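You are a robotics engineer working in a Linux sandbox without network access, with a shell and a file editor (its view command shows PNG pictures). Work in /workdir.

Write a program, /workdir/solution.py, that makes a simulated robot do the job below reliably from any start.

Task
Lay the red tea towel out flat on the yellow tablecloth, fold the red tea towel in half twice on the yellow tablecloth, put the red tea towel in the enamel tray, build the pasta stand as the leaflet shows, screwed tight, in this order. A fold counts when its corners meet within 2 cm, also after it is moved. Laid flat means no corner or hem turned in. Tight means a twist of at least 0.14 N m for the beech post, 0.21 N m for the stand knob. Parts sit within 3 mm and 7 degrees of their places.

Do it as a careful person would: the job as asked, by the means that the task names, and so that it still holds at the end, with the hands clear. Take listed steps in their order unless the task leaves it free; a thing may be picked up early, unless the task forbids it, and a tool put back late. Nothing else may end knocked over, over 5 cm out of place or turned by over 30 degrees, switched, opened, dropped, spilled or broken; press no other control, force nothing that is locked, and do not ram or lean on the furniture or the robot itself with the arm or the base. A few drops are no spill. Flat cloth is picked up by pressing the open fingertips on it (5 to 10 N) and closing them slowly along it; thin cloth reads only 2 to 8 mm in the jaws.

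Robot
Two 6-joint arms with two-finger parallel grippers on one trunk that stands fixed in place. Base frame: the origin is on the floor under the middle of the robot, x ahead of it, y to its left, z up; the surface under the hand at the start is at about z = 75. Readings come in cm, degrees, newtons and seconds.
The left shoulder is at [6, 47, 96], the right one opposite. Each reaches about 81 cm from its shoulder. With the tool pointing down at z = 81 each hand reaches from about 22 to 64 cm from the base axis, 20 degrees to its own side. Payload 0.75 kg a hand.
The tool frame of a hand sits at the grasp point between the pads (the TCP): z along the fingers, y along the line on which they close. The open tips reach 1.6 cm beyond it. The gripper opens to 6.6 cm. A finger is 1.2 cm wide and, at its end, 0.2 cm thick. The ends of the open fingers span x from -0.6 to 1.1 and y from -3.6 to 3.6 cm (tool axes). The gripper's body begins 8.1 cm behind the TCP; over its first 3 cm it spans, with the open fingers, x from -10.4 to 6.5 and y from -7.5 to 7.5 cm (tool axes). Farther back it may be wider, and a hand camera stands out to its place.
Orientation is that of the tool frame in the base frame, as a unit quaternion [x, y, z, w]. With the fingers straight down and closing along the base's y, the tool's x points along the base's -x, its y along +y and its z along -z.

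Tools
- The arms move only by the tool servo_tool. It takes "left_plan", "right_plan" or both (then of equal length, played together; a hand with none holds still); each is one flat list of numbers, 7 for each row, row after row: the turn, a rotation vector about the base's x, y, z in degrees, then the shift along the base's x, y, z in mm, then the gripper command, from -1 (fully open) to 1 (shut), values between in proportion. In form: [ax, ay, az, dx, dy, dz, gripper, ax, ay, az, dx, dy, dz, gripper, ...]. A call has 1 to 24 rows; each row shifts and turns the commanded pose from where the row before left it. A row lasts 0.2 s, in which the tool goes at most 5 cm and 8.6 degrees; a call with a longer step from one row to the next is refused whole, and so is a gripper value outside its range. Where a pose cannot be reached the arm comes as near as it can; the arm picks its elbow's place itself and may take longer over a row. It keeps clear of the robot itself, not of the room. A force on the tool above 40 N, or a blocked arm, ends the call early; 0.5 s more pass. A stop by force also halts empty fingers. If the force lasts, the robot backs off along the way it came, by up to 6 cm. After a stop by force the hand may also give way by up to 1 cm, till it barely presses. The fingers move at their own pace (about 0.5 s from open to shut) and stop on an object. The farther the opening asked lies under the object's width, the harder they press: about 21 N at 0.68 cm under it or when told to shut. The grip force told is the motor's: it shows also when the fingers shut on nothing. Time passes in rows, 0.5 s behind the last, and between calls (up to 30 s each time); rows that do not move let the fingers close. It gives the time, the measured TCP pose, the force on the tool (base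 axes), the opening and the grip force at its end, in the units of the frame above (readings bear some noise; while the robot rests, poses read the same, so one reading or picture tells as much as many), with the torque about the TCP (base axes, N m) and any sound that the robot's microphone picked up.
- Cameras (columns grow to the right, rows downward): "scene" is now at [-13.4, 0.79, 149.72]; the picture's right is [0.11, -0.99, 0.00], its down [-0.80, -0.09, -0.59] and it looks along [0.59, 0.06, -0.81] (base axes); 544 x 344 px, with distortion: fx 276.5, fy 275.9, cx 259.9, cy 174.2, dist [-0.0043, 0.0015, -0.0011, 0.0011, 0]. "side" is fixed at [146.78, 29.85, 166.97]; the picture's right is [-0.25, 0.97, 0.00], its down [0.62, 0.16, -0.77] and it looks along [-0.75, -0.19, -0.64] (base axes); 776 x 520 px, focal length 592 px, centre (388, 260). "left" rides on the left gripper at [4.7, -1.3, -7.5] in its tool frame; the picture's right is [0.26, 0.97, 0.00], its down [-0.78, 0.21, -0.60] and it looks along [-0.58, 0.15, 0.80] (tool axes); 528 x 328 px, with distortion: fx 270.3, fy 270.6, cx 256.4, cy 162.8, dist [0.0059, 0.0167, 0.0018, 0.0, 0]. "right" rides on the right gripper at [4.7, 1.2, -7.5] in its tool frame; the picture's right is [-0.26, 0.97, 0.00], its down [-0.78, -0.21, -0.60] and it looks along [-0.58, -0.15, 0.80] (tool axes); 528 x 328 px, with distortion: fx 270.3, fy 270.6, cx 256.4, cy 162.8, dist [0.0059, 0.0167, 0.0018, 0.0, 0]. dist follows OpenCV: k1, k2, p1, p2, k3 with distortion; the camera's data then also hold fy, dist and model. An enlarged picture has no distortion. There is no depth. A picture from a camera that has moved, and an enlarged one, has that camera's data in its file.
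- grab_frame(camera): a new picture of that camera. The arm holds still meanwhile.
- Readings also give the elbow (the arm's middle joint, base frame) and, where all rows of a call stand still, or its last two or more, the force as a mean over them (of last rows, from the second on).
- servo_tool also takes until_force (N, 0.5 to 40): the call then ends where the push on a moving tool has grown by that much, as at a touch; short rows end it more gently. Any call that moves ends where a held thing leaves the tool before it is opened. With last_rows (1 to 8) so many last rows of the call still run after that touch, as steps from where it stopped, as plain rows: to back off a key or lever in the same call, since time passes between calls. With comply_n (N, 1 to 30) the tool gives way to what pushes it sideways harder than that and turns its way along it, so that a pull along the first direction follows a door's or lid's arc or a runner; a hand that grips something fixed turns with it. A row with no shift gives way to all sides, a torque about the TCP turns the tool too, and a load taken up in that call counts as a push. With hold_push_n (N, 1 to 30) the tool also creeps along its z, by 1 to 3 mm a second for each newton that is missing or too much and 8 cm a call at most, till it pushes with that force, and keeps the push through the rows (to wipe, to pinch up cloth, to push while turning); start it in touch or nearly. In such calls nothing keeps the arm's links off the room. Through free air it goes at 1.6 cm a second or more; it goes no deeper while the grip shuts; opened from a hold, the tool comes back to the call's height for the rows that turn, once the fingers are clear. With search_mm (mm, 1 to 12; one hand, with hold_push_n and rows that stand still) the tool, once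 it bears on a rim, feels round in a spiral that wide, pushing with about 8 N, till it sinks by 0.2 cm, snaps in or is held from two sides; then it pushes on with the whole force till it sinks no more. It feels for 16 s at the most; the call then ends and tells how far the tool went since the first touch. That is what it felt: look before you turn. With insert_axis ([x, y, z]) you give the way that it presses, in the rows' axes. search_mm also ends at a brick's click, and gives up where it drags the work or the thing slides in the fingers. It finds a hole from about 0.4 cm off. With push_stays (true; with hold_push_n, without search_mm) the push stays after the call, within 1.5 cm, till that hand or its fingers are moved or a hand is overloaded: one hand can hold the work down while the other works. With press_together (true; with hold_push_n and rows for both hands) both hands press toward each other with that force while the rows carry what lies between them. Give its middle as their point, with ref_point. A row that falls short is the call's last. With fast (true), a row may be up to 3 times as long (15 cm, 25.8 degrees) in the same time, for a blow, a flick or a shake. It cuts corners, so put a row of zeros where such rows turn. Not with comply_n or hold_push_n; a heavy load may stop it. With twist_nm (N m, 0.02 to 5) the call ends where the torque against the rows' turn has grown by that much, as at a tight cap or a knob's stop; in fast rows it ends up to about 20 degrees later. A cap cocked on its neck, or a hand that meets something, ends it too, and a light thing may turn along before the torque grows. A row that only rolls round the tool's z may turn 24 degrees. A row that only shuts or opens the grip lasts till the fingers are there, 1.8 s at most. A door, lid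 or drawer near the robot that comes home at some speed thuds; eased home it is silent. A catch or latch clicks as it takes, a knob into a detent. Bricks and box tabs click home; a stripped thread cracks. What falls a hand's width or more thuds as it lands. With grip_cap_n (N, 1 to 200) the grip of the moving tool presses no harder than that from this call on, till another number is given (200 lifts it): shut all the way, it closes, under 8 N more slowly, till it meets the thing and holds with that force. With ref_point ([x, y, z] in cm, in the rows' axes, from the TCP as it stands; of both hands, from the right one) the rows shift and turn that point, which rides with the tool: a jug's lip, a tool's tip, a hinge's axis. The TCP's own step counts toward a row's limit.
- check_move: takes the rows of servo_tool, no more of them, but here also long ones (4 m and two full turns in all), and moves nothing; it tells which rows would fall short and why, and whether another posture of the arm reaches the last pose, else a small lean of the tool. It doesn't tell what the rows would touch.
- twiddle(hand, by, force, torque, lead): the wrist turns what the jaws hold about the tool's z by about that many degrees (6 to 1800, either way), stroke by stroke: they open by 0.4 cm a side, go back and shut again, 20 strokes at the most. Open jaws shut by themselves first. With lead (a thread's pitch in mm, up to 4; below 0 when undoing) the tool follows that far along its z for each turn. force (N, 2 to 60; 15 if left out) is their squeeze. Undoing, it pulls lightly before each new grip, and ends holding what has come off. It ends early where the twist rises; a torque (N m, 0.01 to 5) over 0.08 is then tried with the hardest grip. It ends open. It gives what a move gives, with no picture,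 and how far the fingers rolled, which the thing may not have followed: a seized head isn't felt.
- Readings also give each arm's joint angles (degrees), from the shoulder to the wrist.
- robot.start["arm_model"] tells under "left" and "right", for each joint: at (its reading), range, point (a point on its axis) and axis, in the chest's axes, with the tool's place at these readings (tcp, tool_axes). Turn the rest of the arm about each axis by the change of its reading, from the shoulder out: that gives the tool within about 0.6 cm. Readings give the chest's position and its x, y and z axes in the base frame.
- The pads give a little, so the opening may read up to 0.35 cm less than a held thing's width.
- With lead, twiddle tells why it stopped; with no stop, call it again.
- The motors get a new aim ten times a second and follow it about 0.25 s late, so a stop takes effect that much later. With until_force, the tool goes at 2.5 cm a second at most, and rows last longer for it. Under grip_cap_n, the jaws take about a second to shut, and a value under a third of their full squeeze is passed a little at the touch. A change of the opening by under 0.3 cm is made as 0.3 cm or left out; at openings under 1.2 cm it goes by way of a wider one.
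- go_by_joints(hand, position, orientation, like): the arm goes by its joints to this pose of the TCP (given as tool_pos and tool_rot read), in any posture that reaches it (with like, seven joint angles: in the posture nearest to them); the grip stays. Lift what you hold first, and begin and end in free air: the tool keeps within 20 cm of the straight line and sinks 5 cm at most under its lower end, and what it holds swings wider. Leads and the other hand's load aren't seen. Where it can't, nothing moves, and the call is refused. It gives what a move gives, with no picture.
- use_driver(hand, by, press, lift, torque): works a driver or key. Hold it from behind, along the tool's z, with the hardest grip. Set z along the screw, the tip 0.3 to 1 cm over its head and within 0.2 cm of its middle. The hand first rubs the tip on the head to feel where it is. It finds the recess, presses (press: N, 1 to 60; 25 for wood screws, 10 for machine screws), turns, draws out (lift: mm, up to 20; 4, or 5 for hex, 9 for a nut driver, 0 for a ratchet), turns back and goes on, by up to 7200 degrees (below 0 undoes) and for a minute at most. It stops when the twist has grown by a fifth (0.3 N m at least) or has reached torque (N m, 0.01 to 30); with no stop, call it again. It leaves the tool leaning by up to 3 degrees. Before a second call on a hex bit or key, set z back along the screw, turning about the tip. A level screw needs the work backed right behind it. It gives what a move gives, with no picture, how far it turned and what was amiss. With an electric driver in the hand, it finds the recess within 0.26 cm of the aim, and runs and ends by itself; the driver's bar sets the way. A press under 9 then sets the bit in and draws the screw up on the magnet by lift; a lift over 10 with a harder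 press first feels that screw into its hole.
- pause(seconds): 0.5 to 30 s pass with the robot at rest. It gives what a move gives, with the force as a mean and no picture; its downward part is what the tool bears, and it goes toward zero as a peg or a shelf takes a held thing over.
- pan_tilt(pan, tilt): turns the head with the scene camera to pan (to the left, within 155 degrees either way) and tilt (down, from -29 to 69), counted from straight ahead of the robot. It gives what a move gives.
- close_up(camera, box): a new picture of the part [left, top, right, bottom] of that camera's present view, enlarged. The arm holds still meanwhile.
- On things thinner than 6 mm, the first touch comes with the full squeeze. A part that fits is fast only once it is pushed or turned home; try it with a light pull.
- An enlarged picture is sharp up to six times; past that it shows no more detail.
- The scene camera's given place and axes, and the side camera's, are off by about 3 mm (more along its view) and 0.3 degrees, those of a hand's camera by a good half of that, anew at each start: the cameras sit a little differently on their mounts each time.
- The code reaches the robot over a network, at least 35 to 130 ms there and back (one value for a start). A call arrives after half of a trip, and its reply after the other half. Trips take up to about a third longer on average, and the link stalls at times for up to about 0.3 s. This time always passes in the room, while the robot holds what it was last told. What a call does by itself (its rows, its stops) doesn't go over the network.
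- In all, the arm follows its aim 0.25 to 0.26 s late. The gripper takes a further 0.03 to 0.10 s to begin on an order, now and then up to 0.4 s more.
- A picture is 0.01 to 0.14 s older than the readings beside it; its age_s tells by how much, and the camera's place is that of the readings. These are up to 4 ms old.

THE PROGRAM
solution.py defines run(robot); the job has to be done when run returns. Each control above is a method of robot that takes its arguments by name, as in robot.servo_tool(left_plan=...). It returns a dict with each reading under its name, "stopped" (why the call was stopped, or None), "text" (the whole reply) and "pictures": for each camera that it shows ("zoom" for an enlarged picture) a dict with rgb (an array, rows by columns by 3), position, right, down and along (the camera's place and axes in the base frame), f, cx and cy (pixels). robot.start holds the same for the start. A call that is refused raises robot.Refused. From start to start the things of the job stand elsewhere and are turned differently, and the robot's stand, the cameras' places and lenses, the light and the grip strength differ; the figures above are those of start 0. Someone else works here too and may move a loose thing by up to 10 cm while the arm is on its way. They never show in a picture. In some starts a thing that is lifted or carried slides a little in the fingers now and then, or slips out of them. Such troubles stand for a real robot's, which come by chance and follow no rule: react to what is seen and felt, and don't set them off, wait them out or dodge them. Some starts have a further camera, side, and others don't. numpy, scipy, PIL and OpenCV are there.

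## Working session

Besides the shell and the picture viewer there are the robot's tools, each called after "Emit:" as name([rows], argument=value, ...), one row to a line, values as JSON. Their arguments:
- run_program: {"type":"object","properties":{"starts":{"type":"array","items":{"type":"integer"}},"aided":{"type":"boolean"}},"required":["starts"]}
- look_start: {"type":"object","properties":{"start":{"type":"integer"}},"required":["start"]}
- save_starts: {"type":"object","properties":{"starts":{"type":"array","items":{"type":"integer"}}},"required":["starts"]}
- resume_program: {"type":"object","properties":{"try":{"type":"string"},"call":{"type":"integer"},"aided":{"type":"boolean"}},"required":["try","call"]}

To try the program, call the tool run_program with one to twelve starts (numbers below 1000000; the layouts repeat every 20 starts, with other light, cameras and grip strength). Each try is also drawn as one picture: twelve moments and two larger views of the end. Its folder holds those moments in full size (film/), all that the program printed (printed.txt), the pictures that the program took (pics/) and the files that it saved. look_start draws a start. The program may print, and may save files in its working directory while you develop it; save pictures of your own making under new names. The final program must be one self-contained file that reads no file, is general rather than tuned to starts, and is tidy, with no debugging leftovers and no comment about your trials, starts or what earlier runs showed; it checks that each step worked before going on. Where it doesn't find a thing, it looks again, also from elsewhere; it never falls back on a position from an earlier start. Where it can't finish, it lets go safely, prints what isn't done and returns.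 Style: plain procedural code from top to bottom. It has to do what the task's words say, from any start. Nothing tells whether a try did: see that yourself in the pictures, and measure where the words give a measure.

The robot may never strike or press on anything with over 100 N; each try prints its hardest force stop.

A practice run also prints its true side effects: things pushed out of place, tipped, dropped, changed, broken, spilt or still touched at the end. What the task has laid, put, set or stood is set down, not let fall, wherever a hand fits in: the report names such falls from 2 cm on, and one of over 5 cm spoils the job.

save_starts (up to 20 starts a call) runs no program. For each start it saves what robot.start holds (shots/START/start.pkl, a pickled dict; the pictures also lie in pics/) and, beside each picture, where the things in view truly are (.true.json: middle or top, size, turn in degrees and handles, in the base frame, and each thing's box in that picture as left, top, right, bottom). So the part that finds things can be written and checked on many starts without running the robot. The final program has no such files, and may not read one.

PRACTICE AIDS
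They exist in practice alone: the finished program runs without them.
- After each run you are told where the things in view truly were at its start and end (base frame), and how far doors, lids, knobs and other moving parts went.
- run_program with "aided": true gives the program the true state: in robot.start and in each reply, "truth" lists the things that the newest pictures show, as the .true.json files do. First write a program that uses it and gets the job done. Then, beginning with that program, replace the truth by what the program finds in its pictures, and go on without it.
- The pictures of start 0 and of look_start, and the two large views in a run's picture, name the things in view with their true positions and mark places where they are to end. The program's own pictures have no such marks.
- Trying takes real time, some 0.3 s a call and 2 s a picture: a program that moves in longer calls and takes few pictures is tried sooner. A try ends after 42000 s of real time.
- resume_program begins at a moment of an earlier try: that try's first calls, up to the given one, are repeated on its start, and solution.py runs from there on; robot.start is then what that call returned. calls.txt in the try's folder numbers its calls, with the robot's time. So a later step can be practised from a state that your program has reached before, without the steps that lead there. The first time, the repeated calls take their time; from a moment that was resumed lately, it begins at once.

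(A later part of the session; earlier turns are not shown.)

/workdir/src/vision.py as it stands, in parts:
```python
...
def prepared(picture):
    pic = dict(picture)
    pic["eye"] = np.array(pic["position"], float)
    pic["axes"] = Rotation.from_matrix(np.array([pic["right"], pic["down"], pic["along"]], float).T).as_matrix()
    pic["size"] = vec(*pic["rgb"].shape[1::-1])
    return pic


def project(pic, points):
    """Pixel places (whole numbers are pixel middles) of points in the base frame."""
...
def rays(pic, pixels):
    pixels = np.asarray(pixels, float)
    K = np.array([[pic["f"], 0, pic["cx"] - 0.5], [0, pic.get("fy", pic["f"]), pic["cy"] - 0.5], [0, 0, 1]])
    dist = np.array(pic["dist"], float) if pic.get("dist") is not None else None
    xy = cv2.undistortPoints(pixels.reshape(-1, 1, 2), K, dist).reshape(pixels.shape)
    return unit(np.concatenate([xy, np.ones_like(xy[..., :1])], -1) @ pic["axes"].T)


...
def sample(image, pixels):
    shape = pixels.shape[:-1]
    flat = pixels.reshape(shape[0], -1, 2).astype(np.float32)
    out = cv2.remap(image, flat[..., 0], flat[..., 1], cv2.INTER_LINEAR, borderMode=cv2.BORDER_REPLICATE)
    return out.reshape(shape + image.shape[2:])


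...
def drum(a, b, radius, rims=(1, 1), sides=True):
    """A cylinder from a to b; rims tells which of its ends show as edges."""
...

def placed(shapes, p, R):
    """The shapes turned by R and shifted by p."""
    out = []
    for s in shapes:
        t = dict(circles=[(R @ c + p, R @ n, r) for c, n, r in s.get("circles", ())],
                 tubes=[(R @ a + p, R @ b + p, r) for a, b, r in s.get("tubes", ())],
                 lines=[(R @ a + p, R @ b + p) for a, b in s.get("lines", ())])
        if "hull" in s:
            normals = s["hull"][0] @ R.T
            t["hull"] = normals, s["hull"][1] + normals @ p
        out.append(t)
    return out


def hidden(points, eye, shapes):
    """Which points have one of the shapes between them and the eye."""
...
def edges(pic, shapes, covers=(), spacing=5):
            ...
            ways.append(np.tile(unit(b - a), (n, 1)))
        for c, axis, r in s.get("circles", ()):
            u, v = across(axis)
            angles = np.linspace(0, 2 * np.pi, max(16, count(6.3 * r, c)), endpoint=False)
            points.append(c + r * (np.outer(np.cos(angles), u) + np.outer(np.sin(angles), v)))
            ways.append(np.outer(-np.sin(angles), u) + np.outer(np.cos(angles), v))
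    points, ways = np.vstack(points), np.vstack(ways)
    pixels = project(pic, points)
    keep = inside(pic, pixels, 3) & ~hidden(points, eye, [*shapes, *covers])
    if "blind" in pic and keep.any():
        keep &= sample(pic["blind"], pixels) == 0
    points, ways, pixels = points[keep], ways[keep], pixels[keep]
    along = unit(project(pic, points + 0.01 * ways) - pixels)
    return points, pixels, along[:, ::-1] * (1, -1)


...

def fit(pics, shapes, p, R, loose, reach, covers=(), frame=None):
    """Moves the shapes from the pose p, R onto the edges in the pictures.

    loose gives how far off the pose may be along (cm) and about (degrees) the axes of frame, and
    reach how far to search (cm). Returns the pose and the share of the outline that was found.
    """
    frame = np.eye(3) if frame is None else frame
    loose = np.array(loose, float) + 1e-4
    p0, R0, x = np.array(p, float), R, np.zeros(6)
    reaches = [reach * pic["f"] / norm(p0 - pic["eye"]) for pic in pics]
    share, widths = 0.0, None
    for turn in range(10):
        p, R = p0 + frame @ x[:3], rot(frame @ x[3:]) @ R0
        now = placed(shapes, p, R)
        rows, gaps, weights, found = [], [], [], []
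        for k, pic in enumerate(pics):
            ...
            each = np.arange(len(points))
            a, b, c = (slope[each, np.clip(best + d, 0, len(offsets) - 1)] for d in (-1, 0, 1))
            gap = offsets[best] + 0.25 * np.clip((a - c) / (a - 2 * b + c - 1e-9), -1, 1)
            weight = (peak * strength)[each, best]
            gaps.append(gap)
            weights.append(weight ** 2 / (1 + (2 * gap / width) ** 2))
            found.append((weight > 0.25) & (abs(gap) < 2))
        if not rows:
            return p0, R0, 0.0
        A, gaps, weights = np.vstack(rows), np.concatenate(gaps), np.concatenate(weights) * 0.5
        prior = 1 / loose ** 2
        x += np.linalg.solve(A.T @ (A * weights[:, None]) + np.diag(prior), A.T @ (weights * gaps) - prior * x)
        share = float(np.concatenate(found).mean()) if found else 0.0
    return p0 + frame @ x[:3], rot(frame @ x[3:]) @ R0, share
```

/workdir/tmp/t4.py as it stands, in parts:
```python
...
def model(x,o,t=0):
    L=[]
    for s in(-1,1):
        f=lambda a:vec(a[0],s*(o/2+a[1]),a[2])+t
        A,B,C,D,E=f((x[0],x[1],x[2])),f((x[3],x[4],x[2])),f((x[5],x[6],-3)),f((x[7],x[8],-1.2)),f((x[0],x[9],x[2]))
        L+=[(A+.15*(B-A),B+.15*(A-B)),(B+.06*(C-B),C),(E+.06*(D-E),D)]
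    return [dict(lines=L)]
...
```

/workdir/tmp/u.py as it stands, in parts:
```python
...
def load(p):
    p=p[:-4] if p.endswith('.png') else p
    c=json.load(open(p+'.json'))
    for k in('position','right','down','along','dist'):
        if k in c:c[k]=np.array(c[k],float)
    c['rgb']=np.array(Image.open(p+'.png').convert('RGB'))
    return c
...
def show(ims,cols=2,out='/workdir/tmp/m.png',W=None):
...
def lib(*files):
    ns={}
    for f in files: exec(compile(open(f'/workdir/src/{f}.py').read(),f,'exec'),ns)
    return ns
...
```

View /workdir/tmp/m.png

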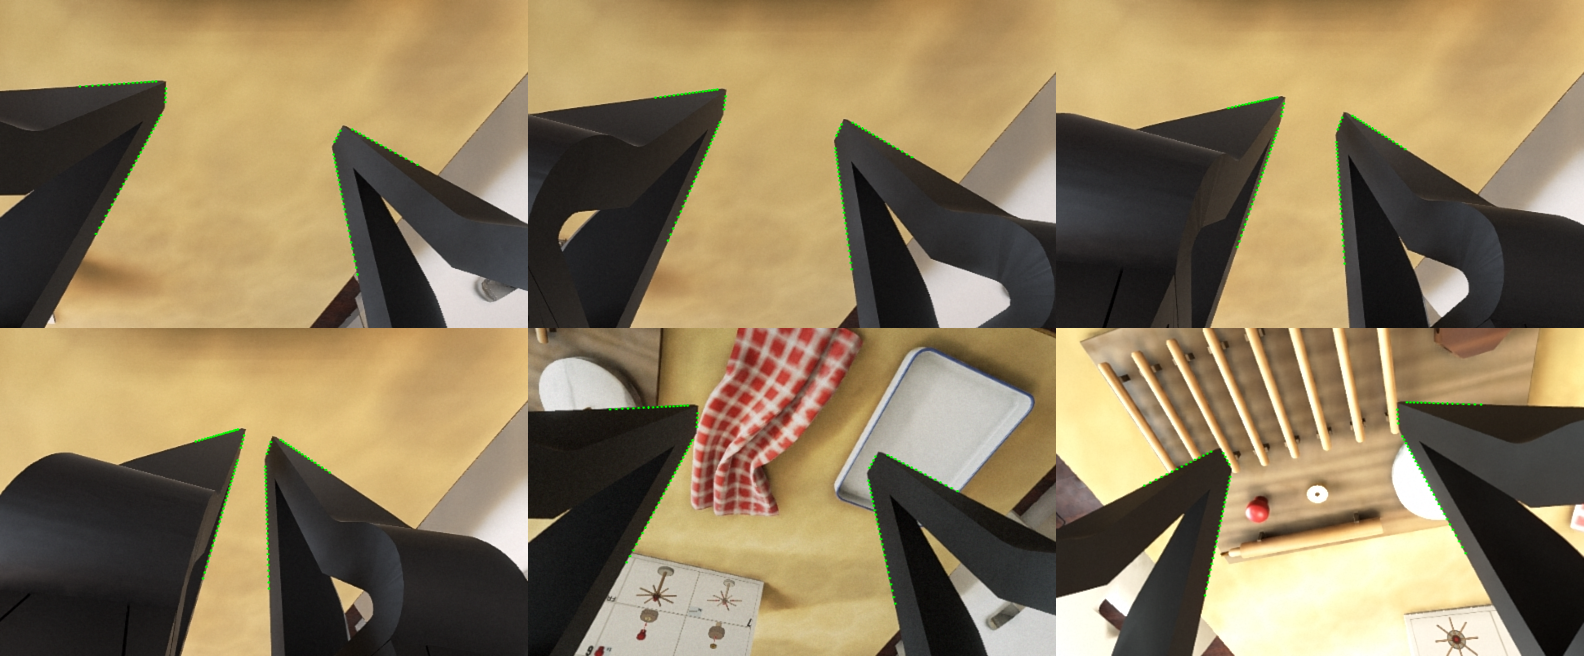

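```bash
cd /workdir; cat > src/core.py <<'E'
import cv2
import numpy as np
from scipy.optimize import least_squares
from scipy.spatial import ConvexHull
from scipy.spatial.transform import Rotation

# Lengths are in cm and angles in degrees, in the base frame as the scene camera sees it.
HANDS = ("left", "right")
JOINTS = [0, 1, 3, 4, 5, 6]
UP = np.array([0.0, 0.0, 1.0])
ORIGIN = np.zeros(3)
LEVEL = np.eye(3)
TABLE = 75.0
OPEN = 6.6
TIP = 1.6
PLAY = np.array([0.12, 1.05, 0.33, 0.1, 0.12, 0.12])  # how far each joint trails its aim by friction

S = {}  # what is known of the robot and the things


class Failed(Exception):
    """A step could not be done."""


# ---------------------------------------------------------------- geometry

def vec(*a):
    return np.array(a, float)


def unit(v):
    v = np.asarray(v, float)
    return v / (np.linalg.norm(v, axis=-1, keepdims=True) + 1e-12)


def norm(v):
    return float(np.linalg.norm(v))


def rot(v):
    """Rotation matrix of a rotation vector."""
    return cv2.Rodrigues(np.radians(np.asarray(v, float)))[0]


def rotvec(R):
    return Rotation.from_matrix(R).as_rotvec(degrees=True)


def turn_onto(a, b):
    """The smallest rotation that takes the direction a to b."""
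    normal = np.cross(unit(a), unit(b))
    return rot(unit(normal) * angle(a, b))


def angle(a, b):
    return float(np.degrees(np.arccos(np.clip(unit(a) @ unit(b), -1, 1))))


def heading(yaw):
    return vec(np.cos(np.radians(yaw)), np.sin(np.radians(yaw)), 0)


def bearing(v):
    return float(np.degrees(np.arctan2(v[1], v[0])))


def wrap(a, period=360):
    return (a + period / 2) % period - period / 2


def at_height(p, z):
    return vec(p[0], p[1], z)


def apart(a, b):
    """Level distance."""
    return float(np.hypot(a[0] - b[0], a[1] - b[1]))


def tool(yaw, lean=0.0):
    """Fingers down, the hand camera looking toward yaw, the fingers leaning that way by lean."""
    return rot(yaw * UP) @ rot((0, -lean, 0)) @ np.diag([-1.0, 1.0, -1.0])


# ---------------------------------------------------------------- arm model

def forward(hand, q):
    """Tool position, tool axes and Jacobian at the joint angles q, as the motors tell them."""
    m = S["model"][hand]
    R, t = LEVEL, ORIGIN
    axes, points = [], []
    for a, c, d in zip(m["axis"], m["point"], q - m["at"]):
        axes.append(R @ a)
        points.append(R @ c + t)
        turn = rot(a * d)
        R, t = R @ turn, t + R @ (c - turn @ c)
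    p, axes = R @ m["tcp"] + t, np.array(axes)
    return p, R @ m["axes"], np.vstack([np.radians(np.cross(axes, p - np.array(points))).T, axes.T])


def actual(hand, q, errors=None):
    """The same for the real arm: errors holds its joint offsets, its base's shift and tilt, and its sag."""
    e = S["errors"][hand] if errors is None else errors
    upper, fore, wrist = np.sin(np.radians([q[1] + 11, q[1] + q[2], q[1] + q[2] + q[4]]))
    p, R, J = forward(hand, q + e[:6] + vec(0, e[11] * (upper + fore - 1.4) / 2, e[12] * (fore - 1), 0, e[13] * wrist, 0))
    tilt = rot((e[9], e[10], 0))
    return tilt @ (p - shoulder(hand)) + shoulder(hand) + e[6:9], tilt @ R, J


def shoulder(hand):
    return S["model"][hand]["point"][1]


def inverse(hand, p, R, q, model=actual, stiff=0.3):
    """Joint angles near q for a tool pose, and whether they reach it."""
    low, high = S["model"][hand]["range"].T
    weight = vec(1, 1, 1, stiff, stiff, stiff)
    q = np.array(q, float)
    for _ in range(40):
        p0, R0, J = model(hand, q)
        e = np.r_[p - p0, rotvec(R @ R0.T)] * weight
        if norm(e) < 0.002:
            break
        J = J * weight[:, None]
        step = np.linalg.solve(J.T @ J + 1e-4 * np.eye(6), J.T @ e)
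        q = np.clip(q + step * min(1, 20 / (abs(step).max() + 1e-9)), low + 3, high - 3)
    return q, norm(e) < 0.05


def posture(hand, p, R):
    """Joint angles with the elbow up and the wrist bent down for a tool pose, or None."""
    m = S["model"][hand]
    way = bearing(p - 20 * R[:, 2] - shoulder(hand))
    base = m["at"][0] + wrap(way - bearing(m["point"][4] - shoulder(hand))) * np.sign(m["axis"][0][2])
    seeds = [vec(base, 25, 70, 0, 70, roll) for roll in range(-150, 151, 30)]
    q, reached = inverse(hand, p, R, min(seeds, key=lambda s: norm(rotvec(forward(hand, s)[1] @ R.T))))
    return q if reached and q[2] > 18 and q[4] > 12 and abs(q[3]) < 110 else None


def setup(robot):
    start = robot.start
    S.clear()
    S.update(robot=robot, model={}, errors={}, mount={}, lens={}, q={}, slack={}, grip={}, opening={}, force={}, sights={})
    origin, axes = vec(*start["chest position"]), np.array(start["chest axes"], float).T
    for hand in HANDS:
        m = start["arm_model"][hand]
        S["model"][hand] = dict(
            at=vec(*m["at"])[JOINTS], range=np.array(m["range"])[JOINTS],
            point=np.array(m["point"])[JOINTS] @ axes.T + origin, axis=unit(np.array(m["axis"])[JOINTS] @ axes.T),
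            tcp=axes @ m["tcp"] + origin, axes=Rotation.from_matrix(axes @ np.array(m["tool_axes"]).T).as_matrix())
        S["errors"][hand], S["slack"][hand], S["sights"][hand] = np.zeros(14), np.zeros(6), []
        S["grip"][hand] = start[hand + "_opening"]
    note(start)


def note(reply):
    """Keeps the readings of a reply; the joint angles are sharpened by the finer tool readings."""
    for hand in HANDS:
        if hand + "_tool_pos" in reply:
            q = vec(*reply[hand + "_joint angles"])[JOINTS]
            p, R, J = forward(hand, q)
            e = np.r_[reply[hand + "_tool_pos"] - p, rotvec(Rotation.from_quat(reply[hand + "_tool_rot"]).as_matrix() @ R.T)]
            weight = vec(5, 5, 5, 1, 1, 1)
            J = J * weight[:, None]
            S["q"][hand] = q + np.linalg.solve(J.T @ J + np.eye(6), J.T @ (e * weight))
            S["opening"][hand] = reply[hand + "_opening"]
            S["force"][hand] = vec(*reply.get(hand + "_mean force", reply[hand + "_contact_force"]))
            S["reply"] = reply
    return reply


def call(name, **args):
    return note(getattr(S["robot"], name)(**args))


def pose(hand):
    return actual(hand, S["q"][hand])[:2]


# ---------------------------------------------------------------- moving

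def rows_between(a, b, opening):
    """Rows of servo_tool from the aim a to the aim b."""
    turn, shift = rotvec(b[1] @ a[1].T), 10 * (b[0] - a[0])
    n = int(max(norm(turn) / 8.4, norm(shift) / 48)) + 1
    return [[float(v) for v in (*turn / n, *shift / n, np.clip(1 - 2 * opening / OPEN, -1, 1))]] * n


def follow(ways, openings=None, rest=1, free=True, **options):
    """Takes the arms along ways, {hand: [joint angles, ...]}, leading each joint by its friction.

    With free false, what an arm falls short of its way is remembered as the push that it keeps up.
    """
    S["grip"].update(openings or {})
    plans, aims = {}, {}
    for hand, way in ways.items():
        q, slack = S["q"][hand], S["slack"][hand]
        aim, plans[hand] = forward(hand, q + slack), []
        for k, step in enumerate(way):
            lead = np.clip(np.clip(slack, -PLAY, PLAY) + PLAY * (step - q) / 0.03, -PLAY, PLAY)
            for target in [q + lead] * int(k == 0 and abs(lead - slack).max() > 0.5) + [step + lead]:
                ahead = forward(hand, target)
                plans[hand] += rows_between(aim, ahead, S["grip"][hand])
                aim = ahead
            q, slack = step, lead
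        aims[hand] = q + slack
    count = max(len(rows) for rows in plans.values()) + rest
    for hand, rows in plans.items():
        rows += rows_between((ORIGIN, LEVEL), (ORIGIN, LEVEL), S["grip"][hand]) * (count - len(rows))
    for first in range(0, count, 24):
        reply = call("servo_tool", **{hand + "_plan": sum(rows[first:first + 24], []) for hand, rows in plans.items()}, **options)
        if reply["stopped"]:
            break
    for hand in ways:
        slack = aims[hand] - S["q"][hand]
        S["slack"][hand] = np.zeros(6) if reply["stopped"] else np.clip(slack, -PLAY, PLAY) if free else slack
    return reply


def straight(hand, poses, step=3.0):
    """Joint angles along straight lines from where the tool is through the poses."""
    q, (p0, R0), way = S["q"][hand], pose(hand), []
    for p, R in poses:
        turn = rotvec(R @ R0.T)
        n = int(max(norm(p - p0) / step, norm(turn) / min(7, 3 * step))) + 1
        for k in range(1, n + 1):
            q, reached = inverse(hand, p0 + (p - p0) * k / n, rot(turn * k / n) @ R0, q)
            if not reached and norm(actual(hand, q)[0] - p0 - (p - p0) * k / n) > 0.7:
                raise Failed(f"the {hand} arm does not reach {np.round(p).tolist()}")
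            way.append(q)
        p0, R0 = p, R
    return way


def move(hand, p, R=None, step=3.0, opening=None, **options):
    R = pose(hand)[1] if R is None else R
    return follow({hand: straight(hand, [(np.array(p, float), R)], step)}, None if opening is None else {hand: opening}, **options)


def shift(hand, by, **options):
    return move(hand, pose(hand)[0] + by, **options)


def swing(hand, p, R, step=4.0, opening=None):
    """Goes through free air by the joints, never lower than the lower of both ends."""
    goal = posture(hand, np.array(p, float), R)
    if goal is None:
        raise Failed(f"the {hand} arm does not reach {np.round(p).tolist()}")
    q0, (p0, _) = S["q"][hand], pose(hand)
    n = int(max(1.2 * norm(p - p0) / step, abs(goal - q0).max() / (2 * step))) + 1
    way = []
    for k in range(1, n + 1):
        q = q0 + (goal - q0) * k / n
        here, axes, _ = actual(hand, q)
        way.append(inverse(hand, at_height(here, max(here[2], p0[2] + (p[2] - p0[2]) * k / n)), axes, q)[0])
    return follow({hand: way}, None if opening is None else {hand: opening})


def travel(hand, p, R, height, step=4.0, opening=None):
    """Goes up to height, across, and down to the pose."""
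    here, axes = pose(hand)
    if here[2] < height - 1:
        move(hand, at_height(here, height), axes, step, rest=0)
    swing(hand, at_height(p, max(height, p[2])), R, step, opening)
    if p[2] < height:
        move(hand, p, R, step)


def settle(hand, p, R, within=0.06, point=ORIGIN, tries=6):
    """Brings the tool, and most exactly its point (tool axes), to the pose against the joints' friction."""
    for _ in range(tries):
        here, axes, J = actual(hand, S["q"][hand])
        off, turned = p + R @ point - here - axes @ point, rotvec(R @ axes.T)
        if norm(off) < within and norm(turned) < 0.35 + 3 * within:
            return True
        if norm(off) > 0.6 or norm(turned) > 1.5:
            move(hand, p, R, step=0.8)
            continue
        J = np.vstack([J[:3] + np.radians(np.cross(J[3:].T, axes @ point)).T, 0.09 * J[3:]])
        wanted, best = np.r_[off, 0.09 * turned], None
        for choice in range(1, 64):
            used = np.array([choice >> j & 1 for j in range(6)], bool)
            step = np.zeros(6)
            step[used] = np.linalg.lstsq(J[:, used], wanted, rcond=None)[0]
            jumps = np.maximum(0.14 - abs(step), 0) * used * np.linalg.norm(J, axis=0)
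            cost = norm(J @ step - wanted) ** 2 + jumps @ jumps + 1e-4 * used.sum()
            if best is None or cost < best[0]:
                best = cost, step
        follow({hand: [S["q"][hand] + best[1]]})
    return False


def grip(hand, opening, **options):
    """Moves only the fingers, and returns the opening that they reach."""
    S["grip"][hand] = opening
    row = rows_between((ORIGIN, LEVEL), (ORIGIN, LEVEL), opening)[0]
    call("servo_tool", **{hand + "_plan": row * 2}, **options)
    return S["opening"][hand]
E
python3 - <<'E'
import re
s=open('/workdir/src/vision.py').read()
s=s.replace('''def placed(shapes''','''def block(corners):
    """The convex body round the corners; it only hides things."""
    faces = np.unique(ConvexHull(corners).equations.round(6), axis=0)
    return dict(hull=(faces[:, :3], -faces[:, 3]))


def placed(shapes''')
s=s.replace('''    if "blind" in pic and keep.any():
        keep &= sample(pic["blind"], pixels) == 0
''','')
s=s.replace("~hidden(points, eye, [*shapes, *covers])","~hidden(points, eye, [*shapes, *covers, *pic.get(\"covers\", ())])")
s=s.replace('''Returns the pose and the share of the outline that was found.''','''Returns the pose, the share of the outline that was found, and how
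    firmly the edges hold each of the six ways to move.''')
s=s.replace("return p0, R0, 0.0","return p0, R0, 0.0, np.zeros((6, 6))")
s=s.replace('''        prior = 1 / loose ** 2
        x += np.linalg.solve(A.T @ (A * weights[:, None]) + np.diag(prior), A.T @ (weights * gaps) - prior * x)''','''        prior, firmness = 1 / loose ** 2, A.T @ (A * weights[:, None])
        x += np.linalg.solve(firmness + np.diag(prior), A.T @ (weights * gaps) - prior * x)''')
s=s.replace("@ R0, share\n","@ R0, share, firmness\n")
s=s.replace("frame=None):","frame=LEVEL):").replace("    frame = np.eye(3) if frame is None else frame\n","")
s+='''

# ---------------------------------------------------------------- the hands as the cameras see them

def finger_edges(opening):
    lines = []
    for side in (-1, 1):
        near, far, root, outer, back = (vec(x, side * (opening / 2 + y), z) for x, y, z in (
            (0.84, 0, 1.6), (-0.13, 0, 1.6), (-1.76, 0.45, -3), (0.84, 0.17, 1.6), (1.41, 1.4, -1.2)))
        lines += [(near + 0.15 * (far - near), far + 0.15 * (near - far)),
                  (far + 0.06 * (root - far), root), (outer + 0.06 * (back - outer), back)]
    return [dict(lines=lines)]


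def finger_bodies(opening):
    bodies = []
    for side in (-1, 1):
        for corners in ([(0.95, -0.08, 1.72), (-0.25, -0.08, 1.72), (0.95, 0.3, 1.72), (-0.25, 0.3, 1.72), (2.2, 0.1, -3),
                         (1.9, 2.4, -3), (-1.9, 0.35, -3), (-1.9, 2.4, -3), (-3.0, 0.6, -6.2), (-3.0, 3, -6.2), (0, 0.6, -6.2)],
                        [(x, y, z) for y in (0.35, 2.75) for x, z in ((1.6, -2.4), (2.75, -3.7), (3.05, -4.6), (2.8, -5.6), (1.6, -7), (-1, -7))]):
            bodies.append(block([(x, side * (opening / 2 + y), z) for x, y, z in corners]))
    return bodies


def box_corners(xs, ys, zs):
    return [(x, y, z) for x in xs for y in ys for z in zs]


def hand_bodies(hand):
    """What of a hand and its forearm may hide things from another camera."""
    p, R = pose(hand)
    elbow = vec(*S["reply"][hand + "_elbow"])
    bodies = finger_bodies(S["opening"][hand]) + [
        block(box_corners((-3, 3), (-7.7, 7.7), (-10, -7))), block(box_corners((-3.5, 3.5), (-3.5, 3.5), (-23, -9))),
        block(box_corners((-10.8, -3), (-2.6, 2.6), (-14, -7.5))), block(box_corners((3, 6.6), (-2.6, 2.6), (-10, -6.8)))]
    arm = [drum(p - 20 * R[:, 2], elbow, 4, (0, 0), False), drum(elbow, shoulder(hand), 4, (0, 0), False)]
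    return placed(bodies, p, R) + arm


def mount_cameras(start):
    """Where each hand camera sits on its tool: as it is told, and as it is, judged by the fingers that it shows."""
    for hand in HANDS:
        pic = prepared(start["pictures"][hand])
        p, R, _ = forward(hand, S["q"][hand])
        told = R.T @ (pic["eye"] - p), R.T @ pic["axes"]
        S["mount"][hand] = dict(told=told, eye=told[0], axes=told[1], tries=[])
        S["lens"][hand] = pic
    S["lens"]["scene"], S["scene lift"] = prepared(start["pictures"]["scene"]), 0.0


def check_mount(hand, pic):
    """Corrects the camera's place on the tool by where the open fingers lie in its picture."""
    mount = S["mount"][hand]
    view = dict(pic, eye=mount["told"][0], axes=mount["axes"], covers=())
    off, _, share, _ = fit([view], finger_edges(S["opening"][hand]), ORIGIN, LEVEL, (0.3, 0.3, 0.3, 0, 0, 0), 0.7)
    if share > 0.75:
        mount["tries"].append(mount["told"][0] - off)
        mount["eye"] = np.median(mount["tries"], 0)


def aimed(camera, picture):
    """A picture with its camera where that really is, and with the hands that may hide things in it."""
    pic = prepared(picture)
    if camera == "scene":
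        pic["eye"] = pic["eye"] + S["scene lift"] * UP
        pic["covers"] = hand_bodies("left") + hand_bodies("right")
        return pic
    mount = S["mount"][camera]
    R = pic["axes"] @ mount["told"][1].T
    pic["q"] = inverse(camera, pic["eye"] - R @ mount["told"][0], R, S["q"][camera], forward)[0]
    p, R, _ = actual(camera, pic["q"])
    pic["eye"], pic["axes"] = p + R @ mount["eye"], R @ mount["axes"]
    pic["covers"] = placed(finger_bodies(S["opening"][camera]), p, R) + hand_bodies(other(camera))
    return pic


def other(hand):
    return HANDS[1 - HANDS.index(hand)]


def whole_view(camera):
    """The camera's whole view as it stands now, without taking a picture."""
    if camera == "scene":
        return dict(S["lens"]["scene"], eye=S["lens"]["scene"]["eye"] + S["scene lift"] * UP)
    p, R = pose(camera)
    return dict(S["lens"][camera], eye=p + R @ S["mount"][camera]["eye"], axes=R @ S["mount"][camera]["axes"])


def look(camera, points=None, margin=1.0):
    """A new picture; with points, enlarged to show them and margin cm round them."""
    if points is not None:
        view, points = whole_view(camera), np.atleast_2d(points)
        pixels = project(view, points)
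        room = margin * view["f"] / norm(points.mean(0) - view["eye"])
        low, high = np.maximum(pixels.min(0) - room, 0), np.minimum(pixels.max(0) + room, view["size"])
        share = max(((high - low) / view["size"]).max(), 1 / 6)
        if share < 0.85:
            size = share * view["size"]
            corner = np.clip((low + high - size) / 2, 0, view["size"] - size)
            box = [int(v) for v in np.r_[corner, corner + size].round()]
            return aimed(camera, call("close_up", camera=camera, box=box)["pictures"]["zoom"])
    return aimed(camera, call("grab_frame", camera=camera)["pictures"][camera])


def point_head(pan, tilt):
    call("pan_tilt", pan=pan, tilt=tilt)
    S["lens"]["scene"] = prepared(call("grab_frame", camera="scene")["pictures"]["scene"])
'''
open('/workdir/src/vision.py','w').write(s)
E
cat > tmp/t5.py <<'E'
import sys;sys.path.insert(0,'tmp')
from u import *
ns=lib('core','vision');globals().update(ns)
log=pickle.load(open('runs/008_start0/log.pkl','rb'))
ims=[]
for r,pic in log:
    pic=prepared(pic);p=np.array(r['left_tool_pos']);R=Rotation.from_quat(r['left_tool_rot']).as_matrix()
    pic['eye']=R.T@(pic['eye']-p)+vec(.24,0,0);pic['axes']=R.T@pic['axes']
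    g=np.stack(np.meshgrid(np.arange(528),np.arange(328)),-1).reshape(-1,2)
    m=hidden(pic['eye']+30*rays(pic,g),pic['eye'],finger_bodies(r['left_opening'])).reshape(328,528)
    im=pic['rgb'].copy();im[m,2]=160;ims.append(im)
show(ims,3,W=440)
E
python3 tmp/t5.py
```

```text
(no output)
```

View /workdir/tmp/m.png

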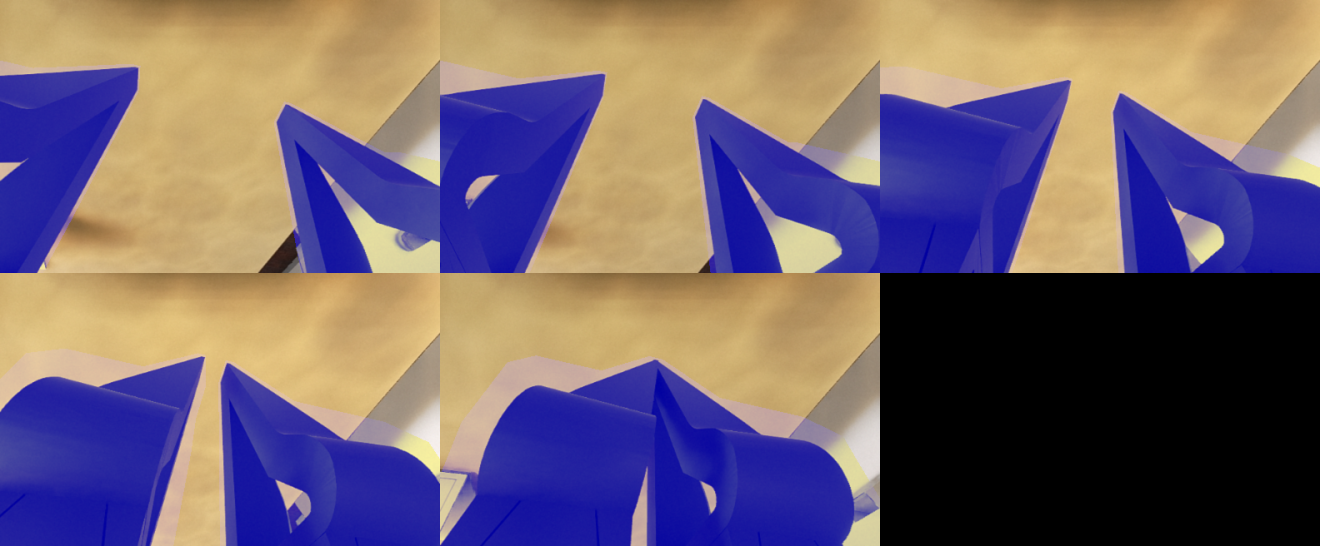

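```bash
cd /workdir; python3 - <<'E'
s=open('/workdir/src/vision.py').read()
s=s.replace("for y in (0.35, 2.75) for x, z in ((1.6, -2.4), (2.75, -3.7), (3.05, -4.6), (2.8, -5.6), (1.6, -7), (-1, -7))","for y in (0.45, 2.6) for x, z in ((1.6, -2.5), (2.6, -3.8), (2.9, -4.6), (2.7, -5.6), (1.6, -7), (-1, -7))")
s+='''

def viewpoint(hand, target, yaw, lean, distance, slant=22):
    """The tool pose from which the hand camera has target at that distance, clear of the fingers."""
    R = tool(yaw, lean)
    eye = S["mount"][hand]["eye"]
    way = unit(vec(-np.tan(np.radians(slant)), -eye[1] / 9, 1))
    return target - R @ (eye + distance * way), R


def park(*hands):
    """Takes hands up and out of the scene camera's way."""
    for hand in hands or HANDS:
        side = np.sign(shoulder(hand)[1])
        p = shoulder(hand) + vec(25, 8 * side, 9)
        if apart(pose(hand)[0], p) > 3:
            travel(hand, p, tool(15 * side), S.get("clear", p[2]) if apart(pose(hand)[0], p) > 12 else p[2])
'''
open('/workdir/src/vision.py','w').write(s)
E
cat > src/exp2.py <<'E'

def run(robot):
    import pickle
    setup(robot);mount_cameras(robot.start)
    park()
    point_head(8,50)
    tiles=[look('scene',box_corners((22,72),ys,(75,))) for ys in((-44,16),(10,70))]
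    T={o['name']:o for o in robot.start['truth']} if isinstance(robot.start['truth'],list) else {o['name']:o for o in robot.start['truth']['things']}
    c=vec(43,T['yellow tablecloth']['top'][1]-27,77)
    close=[look('scene',c+vec(*d),9) for d in((8,14,0),(-8,12,0),(10,-8,0),(-7,-8,0))]
    log=[]
    for hand,views in (('right',((0,0,0,0,24),(0,0,95,0,24),(0,8,50,30,30),(-3,-8,-35,10,21),(3,-4,130,0,22),(5,-5,-60,-12,28),(-4,4,25,-15,30))),
                       ('left',((0,8,-50,0,24),(3,8,-125,5,26),(-3,6,-80,32,38),(3,9,10,0,24),(0,8,-40,30,30),(0,10,-100,35,42)))):
        for dx,dy,yaw,lean,d in views:
            p,R=viewpoint(hand,c+vec(dx,dy,0),yaw,lean,d)
            if posture(hand,p,R) is None: print('no',hand,yaw,p);continue
            swing(hand,p,R)
            pic=look(hand);check_mount(hand,pic)
            log.append((hand,{k:v for k,v in pic.items() if not isinstance(k,tuple)},(pose(hand)[0]-p).round(2),rotvec(pose(hand)[1]@R.T).round(2)))
        park(hand)
    ok=[]
    for k in range(6):
        p=vec(40,-20,90)+np.random.uniform(-5,5,3);R=tool(20,10)
        (move if k else swing)('right',p,R);e0=norm(pose('right')[0]-p);t=S['reply']['time_s']
        settle('right',p,R);ok.append((round(e0,2),round(norm(pose('right')[0]-p),2),round(S['reply']['time_s']-t,1)))
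    pickle.dump(dict(tiles=tiles,close=close,log=log,ok=ok,S={k:v for k,v in S.items() if k!='robot'}),open('log.pkl','wb'))
E
cat src/core.py src/vision.py src/exp2.py > solution.py
```

```text
(no output)
```

Emit:
run_program(starts=[2,3,6,7,9], aided=true)

```text
start 2: the program crashed; ended at 39 s after 25 calls; force stops 0; side effects: none; picture: runs/009_start2/film.png
truly, at the start (base frame, cm): red tea towel middle [39.4, 23.3, 76.2], its own corners [[22.1, 29.7, 75.1], [22.0, 16.5, 75.1], [56.8, 18.7, 75.1], [54.0, 33.0, 75.1]], 48% lying open; yellow tablecloth top [58.6, 16.1, 75.0], turned -90.0 degrees; towel tray top [41.1, 51.1, 75.4], turned -90.0 degrees; marble foot middle [50.1, 3.1, 77.6], turned -90.0 degrees; walnut hub middle [34.6, 5.1, 77.0], turned -90.0 degrees; brass washer middle [49.1, -12.9, 76.9], turned -90.0 degrees; drying rod middle [36.1, -2.4, 77.1], turned -90.0 degrees; drying rod middle [36.1, -6.2, 77.1], turned -90.0 degrees; drying rod middle [36.1, -10.0, 77.1], turned -90.0 degrees; drying rod middle [36.1, -13.8, 77.1], turned -90.0 degrees; drying rod middle [36.1, -17.6, 77.1], turned -90.0 degrees; drying rod middle [36.1, -21.4, 77.1], turned -90.0 degrees; drying rod middle [36.1, -25.2, 77.1], turned -90.0 degrees; drying rod middle [36.1, -29.0, 77.1], turned -90.0 degrees; beech post middle [55.6, -17.8, 77.7], turned 0.0 degrees; stand knob middle [49.1, -20.9, 77.4], turned -90.0 degrees
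truly, at the end (base frame, cm): red tea towel middle [39.4, 23.3, 76.2], its own corners [[22.1, 29.7, 75.1], [22.0, 16.5, 75.1], [56.8, 18.7, 75.1], [54.0, 33.0, 75.1]], 48% lying open; yellow tablecloth top [58.6, 16.1, 75.0], turned -90.0 degrees; towel tray top [41.1, 51.1, 75.4], turned -90.0 degrees; marble foot middle [50.1, 3.1, 77.6], turned -90.0 degrees; walnut hub middle [34.6, 5.1, 77.0], turned -90.0 degrees; brass washer middle [49.1, -12.9, 76.9], turned -90.0 degrees; drying rod middle [36.1, -2.4, 77.1], turned -90.0 degrees; drying rod middle [36.1, -6.2, 77.1], turned -90.0 degrees; drying rod middle [36.1, -10.0, 77.1], turned -90.0 degrees; drying rod middle [36.1, -13.8, 77.1], turned -90.0 degrees; drying rod middle [36.1, -17.6, 77.1], turned -90.0 degrees; drying rod middle [36.1, -21.4, 77.1], turned -90.0 degrees; drying rod middle [36.1, -25.2, 77.1], turned -90.0 degrees; drying rod middle [36.1, -29.0, 77.1], turned -90.0 degrees; beech post middle [55.6, -17.8, 77.7], turned 0.0 degrees; stand knob middle [49.1, -20.9, 77.4], turned -90.0 degrees
no right 25 [36.79635496 -4.86166174 98.04915888]
Traceback (most recent call last):
  File "solution.py", line 671, in run
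    park(hand)
    ~~~~^^^^^^
  File "solution.py", line 651, in park
    travel(hand, p, tool(15 * side), S.get("clear", p[2]) if apart(pose(hand)[0], p) > 12 else p[2])
    ~~~~~~^^^^^^^^^^^^^^^^^^^^^^^^^^^^^^^^^^^^^^^^^^^^^^^^^^^^^^^^^^^^^^^^^^^^^^^^^^^^^^^^^^^^^^^^^^
  File "solution.py", line 263, in travel
    move(hand, at_height(here, height), axes, step, rest=0)
    ~~~~^^^^^^^^^^^^^^^^^^^^^^^^^^^^^^^^^^^^^^^^^^^^^^^^^^^
  File "solution.py", line 237, in move
    return follow({hand: straight(hand, [(np.array(p, float), R)], step)}, None if opening is None else {hand: opening}, **options)
                         ~~~~~~~~^^^^^^^^^^^^^^^^^^^^^^^^^^^^^^^^^^^^^^^
  File "solution.py", line 229, in straight
    raise Failed(f"the {hand} arm does not reach {np.round(p).tolist()}")
<run_path>.Failed: the right arm does not reach [49.0, -13.0, 105.0]

start 3: the program crashed; ended at 37 s after 25 calls; force stops 0; side effects: none; picture: runs/009_start3/film.png
truly, at the start (base frame, cm): red tea towel middle [46.3, 26.5, 75.9], its own corners [[29.9, 33.9, 75.1], [28.1, 20.8, 75.1], [63.4, 20.1, 75.1], [61.7, 34.9, 75.1]], 51% lying open; yellow tablecloth top [58.6, 16.1, 75.0], turned -90.0 degrees; towel tray top [41.3, 52.3, 75.4], turned -93.0 degrees; marble foot middle [50.1, 3.1, 77.6], turned -90.0 degrees; walnut hub middle [34.6, 5.1, 77.0], turned -90.0 degrees; brass washer middle [49.1, -12.9, 76.9], turned -90.0 degrees; drying rod middle [36.1, -2.4, 77.1], turned -90.0 degrees; drying rod middle [36.1, -6.2, 77.1], turned -90.0 degrees; drying rod middle [36.1, -10.0, 77.1], turned -90.0 degrees; drying rod middle [36.1, -13.8, 77.1], turned -90.0 degrees; drying rod middle [36.1, -17.6, 77.1], turned -90.0 degrees; drying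 rod middle [36.1, -21.4, 77.1], turned -90.0 degrees; drying rod middle [36.1, -25.2, 77.1], turned -90.0 degrees; drying rod middle [36.1, -29.0, 77.1], turned -90.0 degrees; beech post middle [55.6, -17.8, 77.7], turned 0.0 degrees; stand knob middle [49.1, -20.9, 77.4], turned -90.0 degrees
truly, at the end (base frame, cm): red tea towel middle [46.3, 26.5, 75.9], its own corners [[29.9, 33.9, 75.1], [28.1, 20.8, 75.1], [63.4, 20.1, 75.1], [61.7, 34.9, 75.1]], 51% lying open; yellow tablecloth top [58.6, 16.1, 75.0], turned -90.0 degrees; towel tray top [41.3, 52.3, 75.4], turned -93.0 degrees; marble foot middle [50.1, 3.1, 77.6], turned -90.0 degrees; walnut hub middle [34.6, 5.1, 77.0], turned -90.0 degrees; brass washer middle [49.1, -12.9, 76.9], turned -90.0 degrees; drying rod middle [36.1, -2.4, 77.1], turned -90.0 degrees; drying rod middle [36.1, -6.2, 77.1], turned -90.0 degrees; drying rod middle [36.1, -10.0, 77.1], turned -90.0 degrees; drying rod middle [36.1, -13.8, 77.1], turned -90.0 degrees; drying rod middle [36.1, -17.6, 77.1], turned -90.0 degrees; drying rod middle [36.1, -21.4, 77.1], turned -90.0 degrees; drying rod middle [36.1, -25.2, 77.1], turned -90.0 degrees; drying rod middle [36.1, -29.0, 77.1], turned -90.0 degrees; beech post middle [55.6, -17.8, 77.7], turned 0.0 degrees; stand knob middle [49.1, -20.9, 77.4], turned -90.0 degrees
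no right 25 [36.82601573 -4.94311335 97.91911468]
Traceback (most recent call last):
  File "solution.py", line 671, in run
    park(hand)
    ~~~~^^^^^^
  File "solution.py", line 651, in park
    travel(hand, p, tool(15 * side), S.get("clear", p[2]) if apart(pose(hand)[0], p) > 12 else p[2])
    ~~~~~~^^^^^^^^^^^^^^^^^^^^^^^^^^^^^^^^^^^^^^^^^^^^^^^^^^^^^^^^^^^^^^^^^^^^^^^^^^^^^^^^^^^^^^^^^^
  File "solution.py", line 263, in travel
    move(hand, at_height(here, height), axes, step, rest=0)
    ~~~~^^^^^^^^^^^^^^^^^^^^^^^^^^^^^^^^^^^^^^^^^^^^^^^^^^^
  File "solution.py", line 237, in move
    return follow({hand: straight(hand, [(np.array(p, float), R)], step)}, None if opening is None else {hand: opening}, **options)
                         ~~~~~~~~^^^^^^^^^^^^^^^^^^^^^^^^^^^^^^^^^^^^^^^
  File "solution.py", line 229, in straight
    raise Failed(f"the {hand} arm does not reach {np.round(p).tolist()}")
<run_path>.Failed: the right arm does not reach [49.0, -13.0, 105.0]

start 6: the program crashed; ended at 41 s after 27 calls; force stops 0; side effects: none; picture: runs/009_start6/film.png
truly, at the start (base frame, cm): red tea towel middle [46.7, 21.2, 75.9], its own corners [[29.3, 26.4, 75.1], [29.5, 13.0, 75.1], [64.4, 17.7, 75.1], [60.4, 31.8, 75.1]], 51% lying open; yellow tablecloth top [58.6, 11.1, 75.0], turned -90.0 degrees; towel tray top [41.5, 43.1, 75.4], turned -89.0 degrees; marble foot middle [50.1, -1.9, 77.6], turned -90.0 degrees; walnut hub middle [34.6, 0.1, 77.0], turned -90.0 degrees; brass washer middle [49.1, -17.9, 76.9], turned -90.0 degrees; drying rod middle [36.1, -7.4, 77.1], turned -90.0 degrees; drying rod middle [36.1, -11.2, 77.1], turned -90.0 degrees; drying rod middle [36.1, -15.0, 77.1], turned -90.0 degrees; drying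 rod middle [36.1, -18.8, 77.1], turned -90.0 degrees; drying rod middle [36.1, -22.6, 77.1], turned -90.0 degrees; drying rod middle [36.1, -26.4, 77.1], turned -90.0 degrees; drying rod middle [36.1, -30.2, 77.1], turned -90.0 degrees; drying rod middle [36.1, -34.0, 77.1], turned -90.0 degrees; beech post middle [55.6, -22.8, 77.7], turned 0.0 degrees; stand knob middle [49.1, -25.9, 77.4], turned -90.0 degrees
truly, at the end (base frame, cm): red tea towel middle [46.7, 21.2, 75.9], its own corners [[29.3, 26.4, 75.1], [29.5, 13.0, 75.1], [64.4, 17.7, 75.1], [60.4, 31.8, 75.1]], 51% lying open; yellow tablecloth top [58.6, 11.1, 75.0], turned -90.0 degrees; towel tray top [41.5, 43.1, 75.4], turned -89.0 degrees; marble foot middle [50.1, -1.9, 77.6], turned -90.0 degrees; walnut hub middle [34.6, 0.1, 77.0], turned -90.0 degrees; brass washer middle [49.1, -17.9, 76.9], turned -90.0 degrees; drying rod middle [36.1, -7.4, 77.1], turned -90.0 degrees; drying rod middle [36.1, -11.2, 77.1], turned -90.0 degrees; drying rod middle [36.1, -15.0, 77.1], turned -90.0 degrees; drying rod middle [36.1, -18.8, 77.1], turned -90.0 degrees; drying rod middle [36.1, -22.6, 77.1], turned -90.0 degrees; drying rod middle [36.1, -26.4, 77.1], turned -90.0 degrees; drying rod middle [36.1, -30.2, 77.1], turned -90.0 degrees; drying rod middle [36.1, -34.0, 77.1], turned -90.0 degrees; beech post middle [55.6, -22.8, 77.7], turned 0.0 degrees; stand knob middle [49.1, -25.9, 77.4], turned -90.0 degrees
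Traceback (most recent call last):
  File "solution.py", line 671, in run
    park(hand)
    ~~~~^^^^^^
  File "solution.py", line 651, in park
    travel(hand, p, tool(15 * side), S.get("clear", p[2]) if apart(pose(hand)[0], p) > 12 else p[2])
    ~~~~~~^^^^^^^^^^^^^^^^^^^^^^^^^^^^^^^^^^^^^^^^^^^^^^^^^^^^^^^^^^^^^^^^^^^^^^^^^^^^^^^^^^^^^^^^^^
  File "solution.py", line 263, in travel
    move(hand, at_height(here, height), axes, step, rest=0)
    ~~~~^^^^^^^^^^^^^^^^^^^^^^^^^^^^^^^^^^^^^^^^^^^^^^^^^^^
  File "solution.py", line 237, in move
    return follow({hand: straight(hand, [(np.array(p, float), R)], step)}, None if opening is None else {hand: opening}, **options)
                         ~~~~~~~~^^^^^^^^^^^^^^^^^^^^^^^^^^^^^^^^^^^^^^^
  File "solution.py", line 229, in straight
    raise Failed(f"the {hand} arm does not reach {np.round(p).tolist()}")
<run_path>.Failed: the right arm does not reach [37.0, -10.0, 105.0]

start 7: the program crashed; ended at 38 s after 26 calls; force stops 0; side effects: none; picture: runs/009_start7/film.png
truly, at the start (base frame, cm): red tea towel middle [41.6, 25.1, 76.1], its own corners [[24.3, 31.3, 75.1], [24.4, 18.0, 75.1], [59.0, 20.9, 75.1], [56.0, 35.0, 75.1]], 49% lying open; yellow tablecloth top [58.6, 16.1, 75.0], turned -90.0 degrees; towel tray top [40.8, 50.9, 75.4], turned -93.0 degrees; marble foot middle [50.1, 3.1, 77.6], turned -90.0 degrees; walnut hub middle [34.6, 5.1, 77.0], turned -90.0 degrees; brass washer middle [49.1, -12.9, 76.9], turned -90.0 degrees; drying rod middle [36.1, -2.4, 77.1], turned -90.0 degrees; drying rod middle [36.1, -6.2, 77.1], turned -90.0 degrees; drying rod middle [36.1, -10.0, 77.1], turned -90.0 degrees; drying rod middle [36.1, -13.8, 77.1], turned -90.0 degrees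; drying rod middle [36.1, -17.6, 77.1], turned -90.0 degrees; drying rod middle [36.1, -21.4, 77.1], turned -90.0 degrees; drying rod middle [36.1, -25.2, 77.1], turned -90.0 degrees; drying rod middle [36.1, -29.0, 77.1], turned -90.0 degrees; beech post middle [55.6, -17.8, 77.7], turned 0.0 degrees; stand knob middle [49.1, -20.9, 77.4], turned -90.0 degrees
truly, at the end (base frame, cm): red tea towel middle [41.6, 25.1, 76.1], its own corners [[24.3, 31.3, 75.1], [24.4, 18.0, 75.1], [59.0, 20.9, 75.1], [56.0, 35.0, 75.1]], 49% lying open; yellow tablecloth top [58.6, 16.1, 75.0], turned -90.0 degrees; towel tray top [40.8, 50.9, 75.4], turned -93.0 degrees; marble foot middle [50.1, 3.1, 77.6], turned -90.0 degrees; walnut hub middle [34.6, 5.1, 77.0], turned -90.0 degrees; brass washer middle [49.1, -12.9, 76.9], turned -90.0 degrees; drying rod middle [36.1, -2.4, 77.1], turned -90.0 degrees; drying rod middle [36.1, -6.2, 77.1], turned -90.0 degrees; drying rod middle [36.1, -10.0, 77.1], turned -90.0 degrees; drying rod middle [36.1, -13.8, 77.1], turned -90.0 degrees; drying rod middle [36.1, -17.6, 77.1], turned -90.0 degrees; drying rod middle [36.1, -21.4, 77.1], turned -90.0 degrees; drying rod middle [36.1, -25.2, 77.1], turned -90.0 degrees; drying rod middle [36.1, -29.0, 77.1], turned -90.0 degrees; beech post middle [55.6, -17.8, 77.7], turned 0.0 degrees; stand knob middle [49.1, -20.9, 77.4], turned -90.0 degrees
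no right 25 [37.20252051 -5.04588762 98.00292057]
Traceback (most recent call last):
  File "solution.py", line 671, in run
    park(hand)
    ~~~~^^^^^^
  File "solution.py", line 651, in park
    travel(hand, p, tool(15 * side), S.get("clear", p[2]) if apart(pose(hand)[0], p) > 12 else p[2])
    ~~~~~~^^^^^^^^^^^^^^^^^^^^^^^^^^^^^^^^^^^^^^^^^^^^^^^^^^^^^^^^^^^^^^^^^^^^^^^^^^^^^^^^^^^^^^^^^^
  File "solution.py", line 263, in travel
    move(hand, at_height(here, height), axes, step, rest=0)
    ~~~~^^^^^^^^^^^^^^^^^^^^^^^^^^^^^^^^^^^^^^^^^^^^^^^^^^^
  File "solution.py", line 237, in move
    return follow({hand: straight(hand, [(np.array(p, float), R)], step)}, None if opening is None else {hand: opening}, **options)
                         ~~~~~~~~^^^^^^^^^^^^^^^^^^^^^^^^^^^^^^^^^^^^^^^
  File "solution.py", line 229, in straight
    raise Failed(f"the {hand} arm does not reach {np.round(p).tolist()}")
<run_path>.Failed: the right arm does not reach [49.0, -13.0, 105.0]

start 9: the program crashed; ended at 38 s after 25 calls; force stops 0; side effects: none; picture: runs/009_start9/film.png
truly, at the start (base frame, cm): red tea towel middle [40.1, 26.7, 76.1], its own corners [[22.6, 31.7, 75.1], [23.0, 18.9, 75.1], [57.8, 23.0, 75.1], [54.2, 37.1, 75.1]], 49% lying open; yellow tablecloth top [58.6, 16.1, 75.0], turned -90.0 degrees; towel tray top [38.7, 49.9, 75.4], turned -98.0 degrees; marble foot middle [50.1, 3.1, 77.6], turned -90.0 degrees; walnut hub middle [34.6, 5.1, 77.0], turned -90.0 degrees; brass washer middle [49.1, -12.9, 76.9], turned -90.0 degrees; drying rod middle [36.1, -2.4, 77.1], turned -90.0 degrees; drying rod middle [36.1, -6.2, 77.1], turned -90.0 degrees; drying rod middle [36.1, -10.0, 77.1], turned -90.0 degrees; drying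 rod middle [36.1, -13.8, 77.1], turned -90.0 degrees; drying rod middle [36.1, -17.6, 77.1], turned -90.0 degrees; drying rod middle [36.1, -21.4, 77.1], turned -90.0 degrees; drying rod middle [36.1, -25.2, 77.1], turned -90.0 degrees; drying rod middle [36.1, -29.0, 77.1], turned -90.0 degrees; beech post middle [55.6, -17.8, 77.7], turned 0.0 degrees; stand knob middle [49.1, -20.9, 77.4], turned -90.0 degrees
truly, at the end (base frame, cm): red tea towel middle [40.1, 26.7, 76.1], its own corners [[22.6, 31.7, 75.1], [23.0, 18.9, 75.1], [57.8, 23.0, 75.1], [54.2, 37.1, 75.1]], 49% lying open; yellow tablecloth top [58.6, 16.1, 75.0], turned -90.0 degrees; towel tray top [38.7, 49.9, 75.4], turned -98.0 degrees; marble foot middle [50.1, 3.1, 77.6], turned -90.0 degrees; walnut hub middle [34.6, 5.1, 77.0], turned -90.0 degrees; brass washer middle [49.1, -12.9, 76.9], turned -90.0 degrees; drying rod middle [36.1, -2.4, 77.1], turned -90.0 degrees; drying rod middle [36.1, -6.2, 77.1], turned -90.0 degrees; drying rod middle [36.1, -10.0, 77.1], turned -90.0 degrees; drying rod middle [36.1, -13.8, 77.1], turned -90.0 degrees; drying rod middle [36.1, -17.6, 77.1], turned -90.0 degrees; drying rod middle [36.1, -21.4, 77.1], turned -90.0 degrees; drying rod middle [36.1, -25.2, 77.1], turned -90.0 degrees; drying rod middle [36.1, -29.0, 77.1], turned -90.0 degrees; beech post middle [55.6, -17.8, 77.7], turned 0.0 degrees; stand knob middle [49.1, -20.9, 77.4], turned -90.0 degrees
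no right 25 [37.16376106 -5.47778637 98.26714019]
Traceback (most recent call last):
  File "solution.py", line 671, in run
    park(hand)
    ~~~~^^^^^^
  File "solution.py", line 651, in park
    travel(hand, p, tool(15 * side), S.get("clear", p[2]) if apart(pose(hand)[0], p) > 12 else p[2])
    ~~~~~~^^^^^^^^^^^^^^^^^^^^^^^^^^^^^^^^^^^^^^^^^^^^^^^^^^^^^^^^^^^^^^^^^^^^^^^^^^^^^^^^^^^^^^^^^^
  File "solution.py", line 263, in travel
    move(hand, at_height(here, height), axes, step, rest=0)
    ~~~~^^^^^^^^^^^^^^^^^^^^^^^^^^^^^^^^^^^^^^^^^^^^^^^^^^^
  File "solution.py", line 237, in move
    return follow({hand: straight(hand, [(np.array(p, float), R)], step)}, None if opening is None else {hand: opening}, **options)
                         ~~~~~~~~^^^^^^^^^^^^^^^^^^^^^^^^^^^^^^^^^^^^^^^
  File "solution.py", line 229, in straight
    raise Failed(f"the {hand} arm does not reach {np.round(p).tolist()}")
<run_path>.Failed: the right arm does not reach [49.0, -13.0, 105.0]
```

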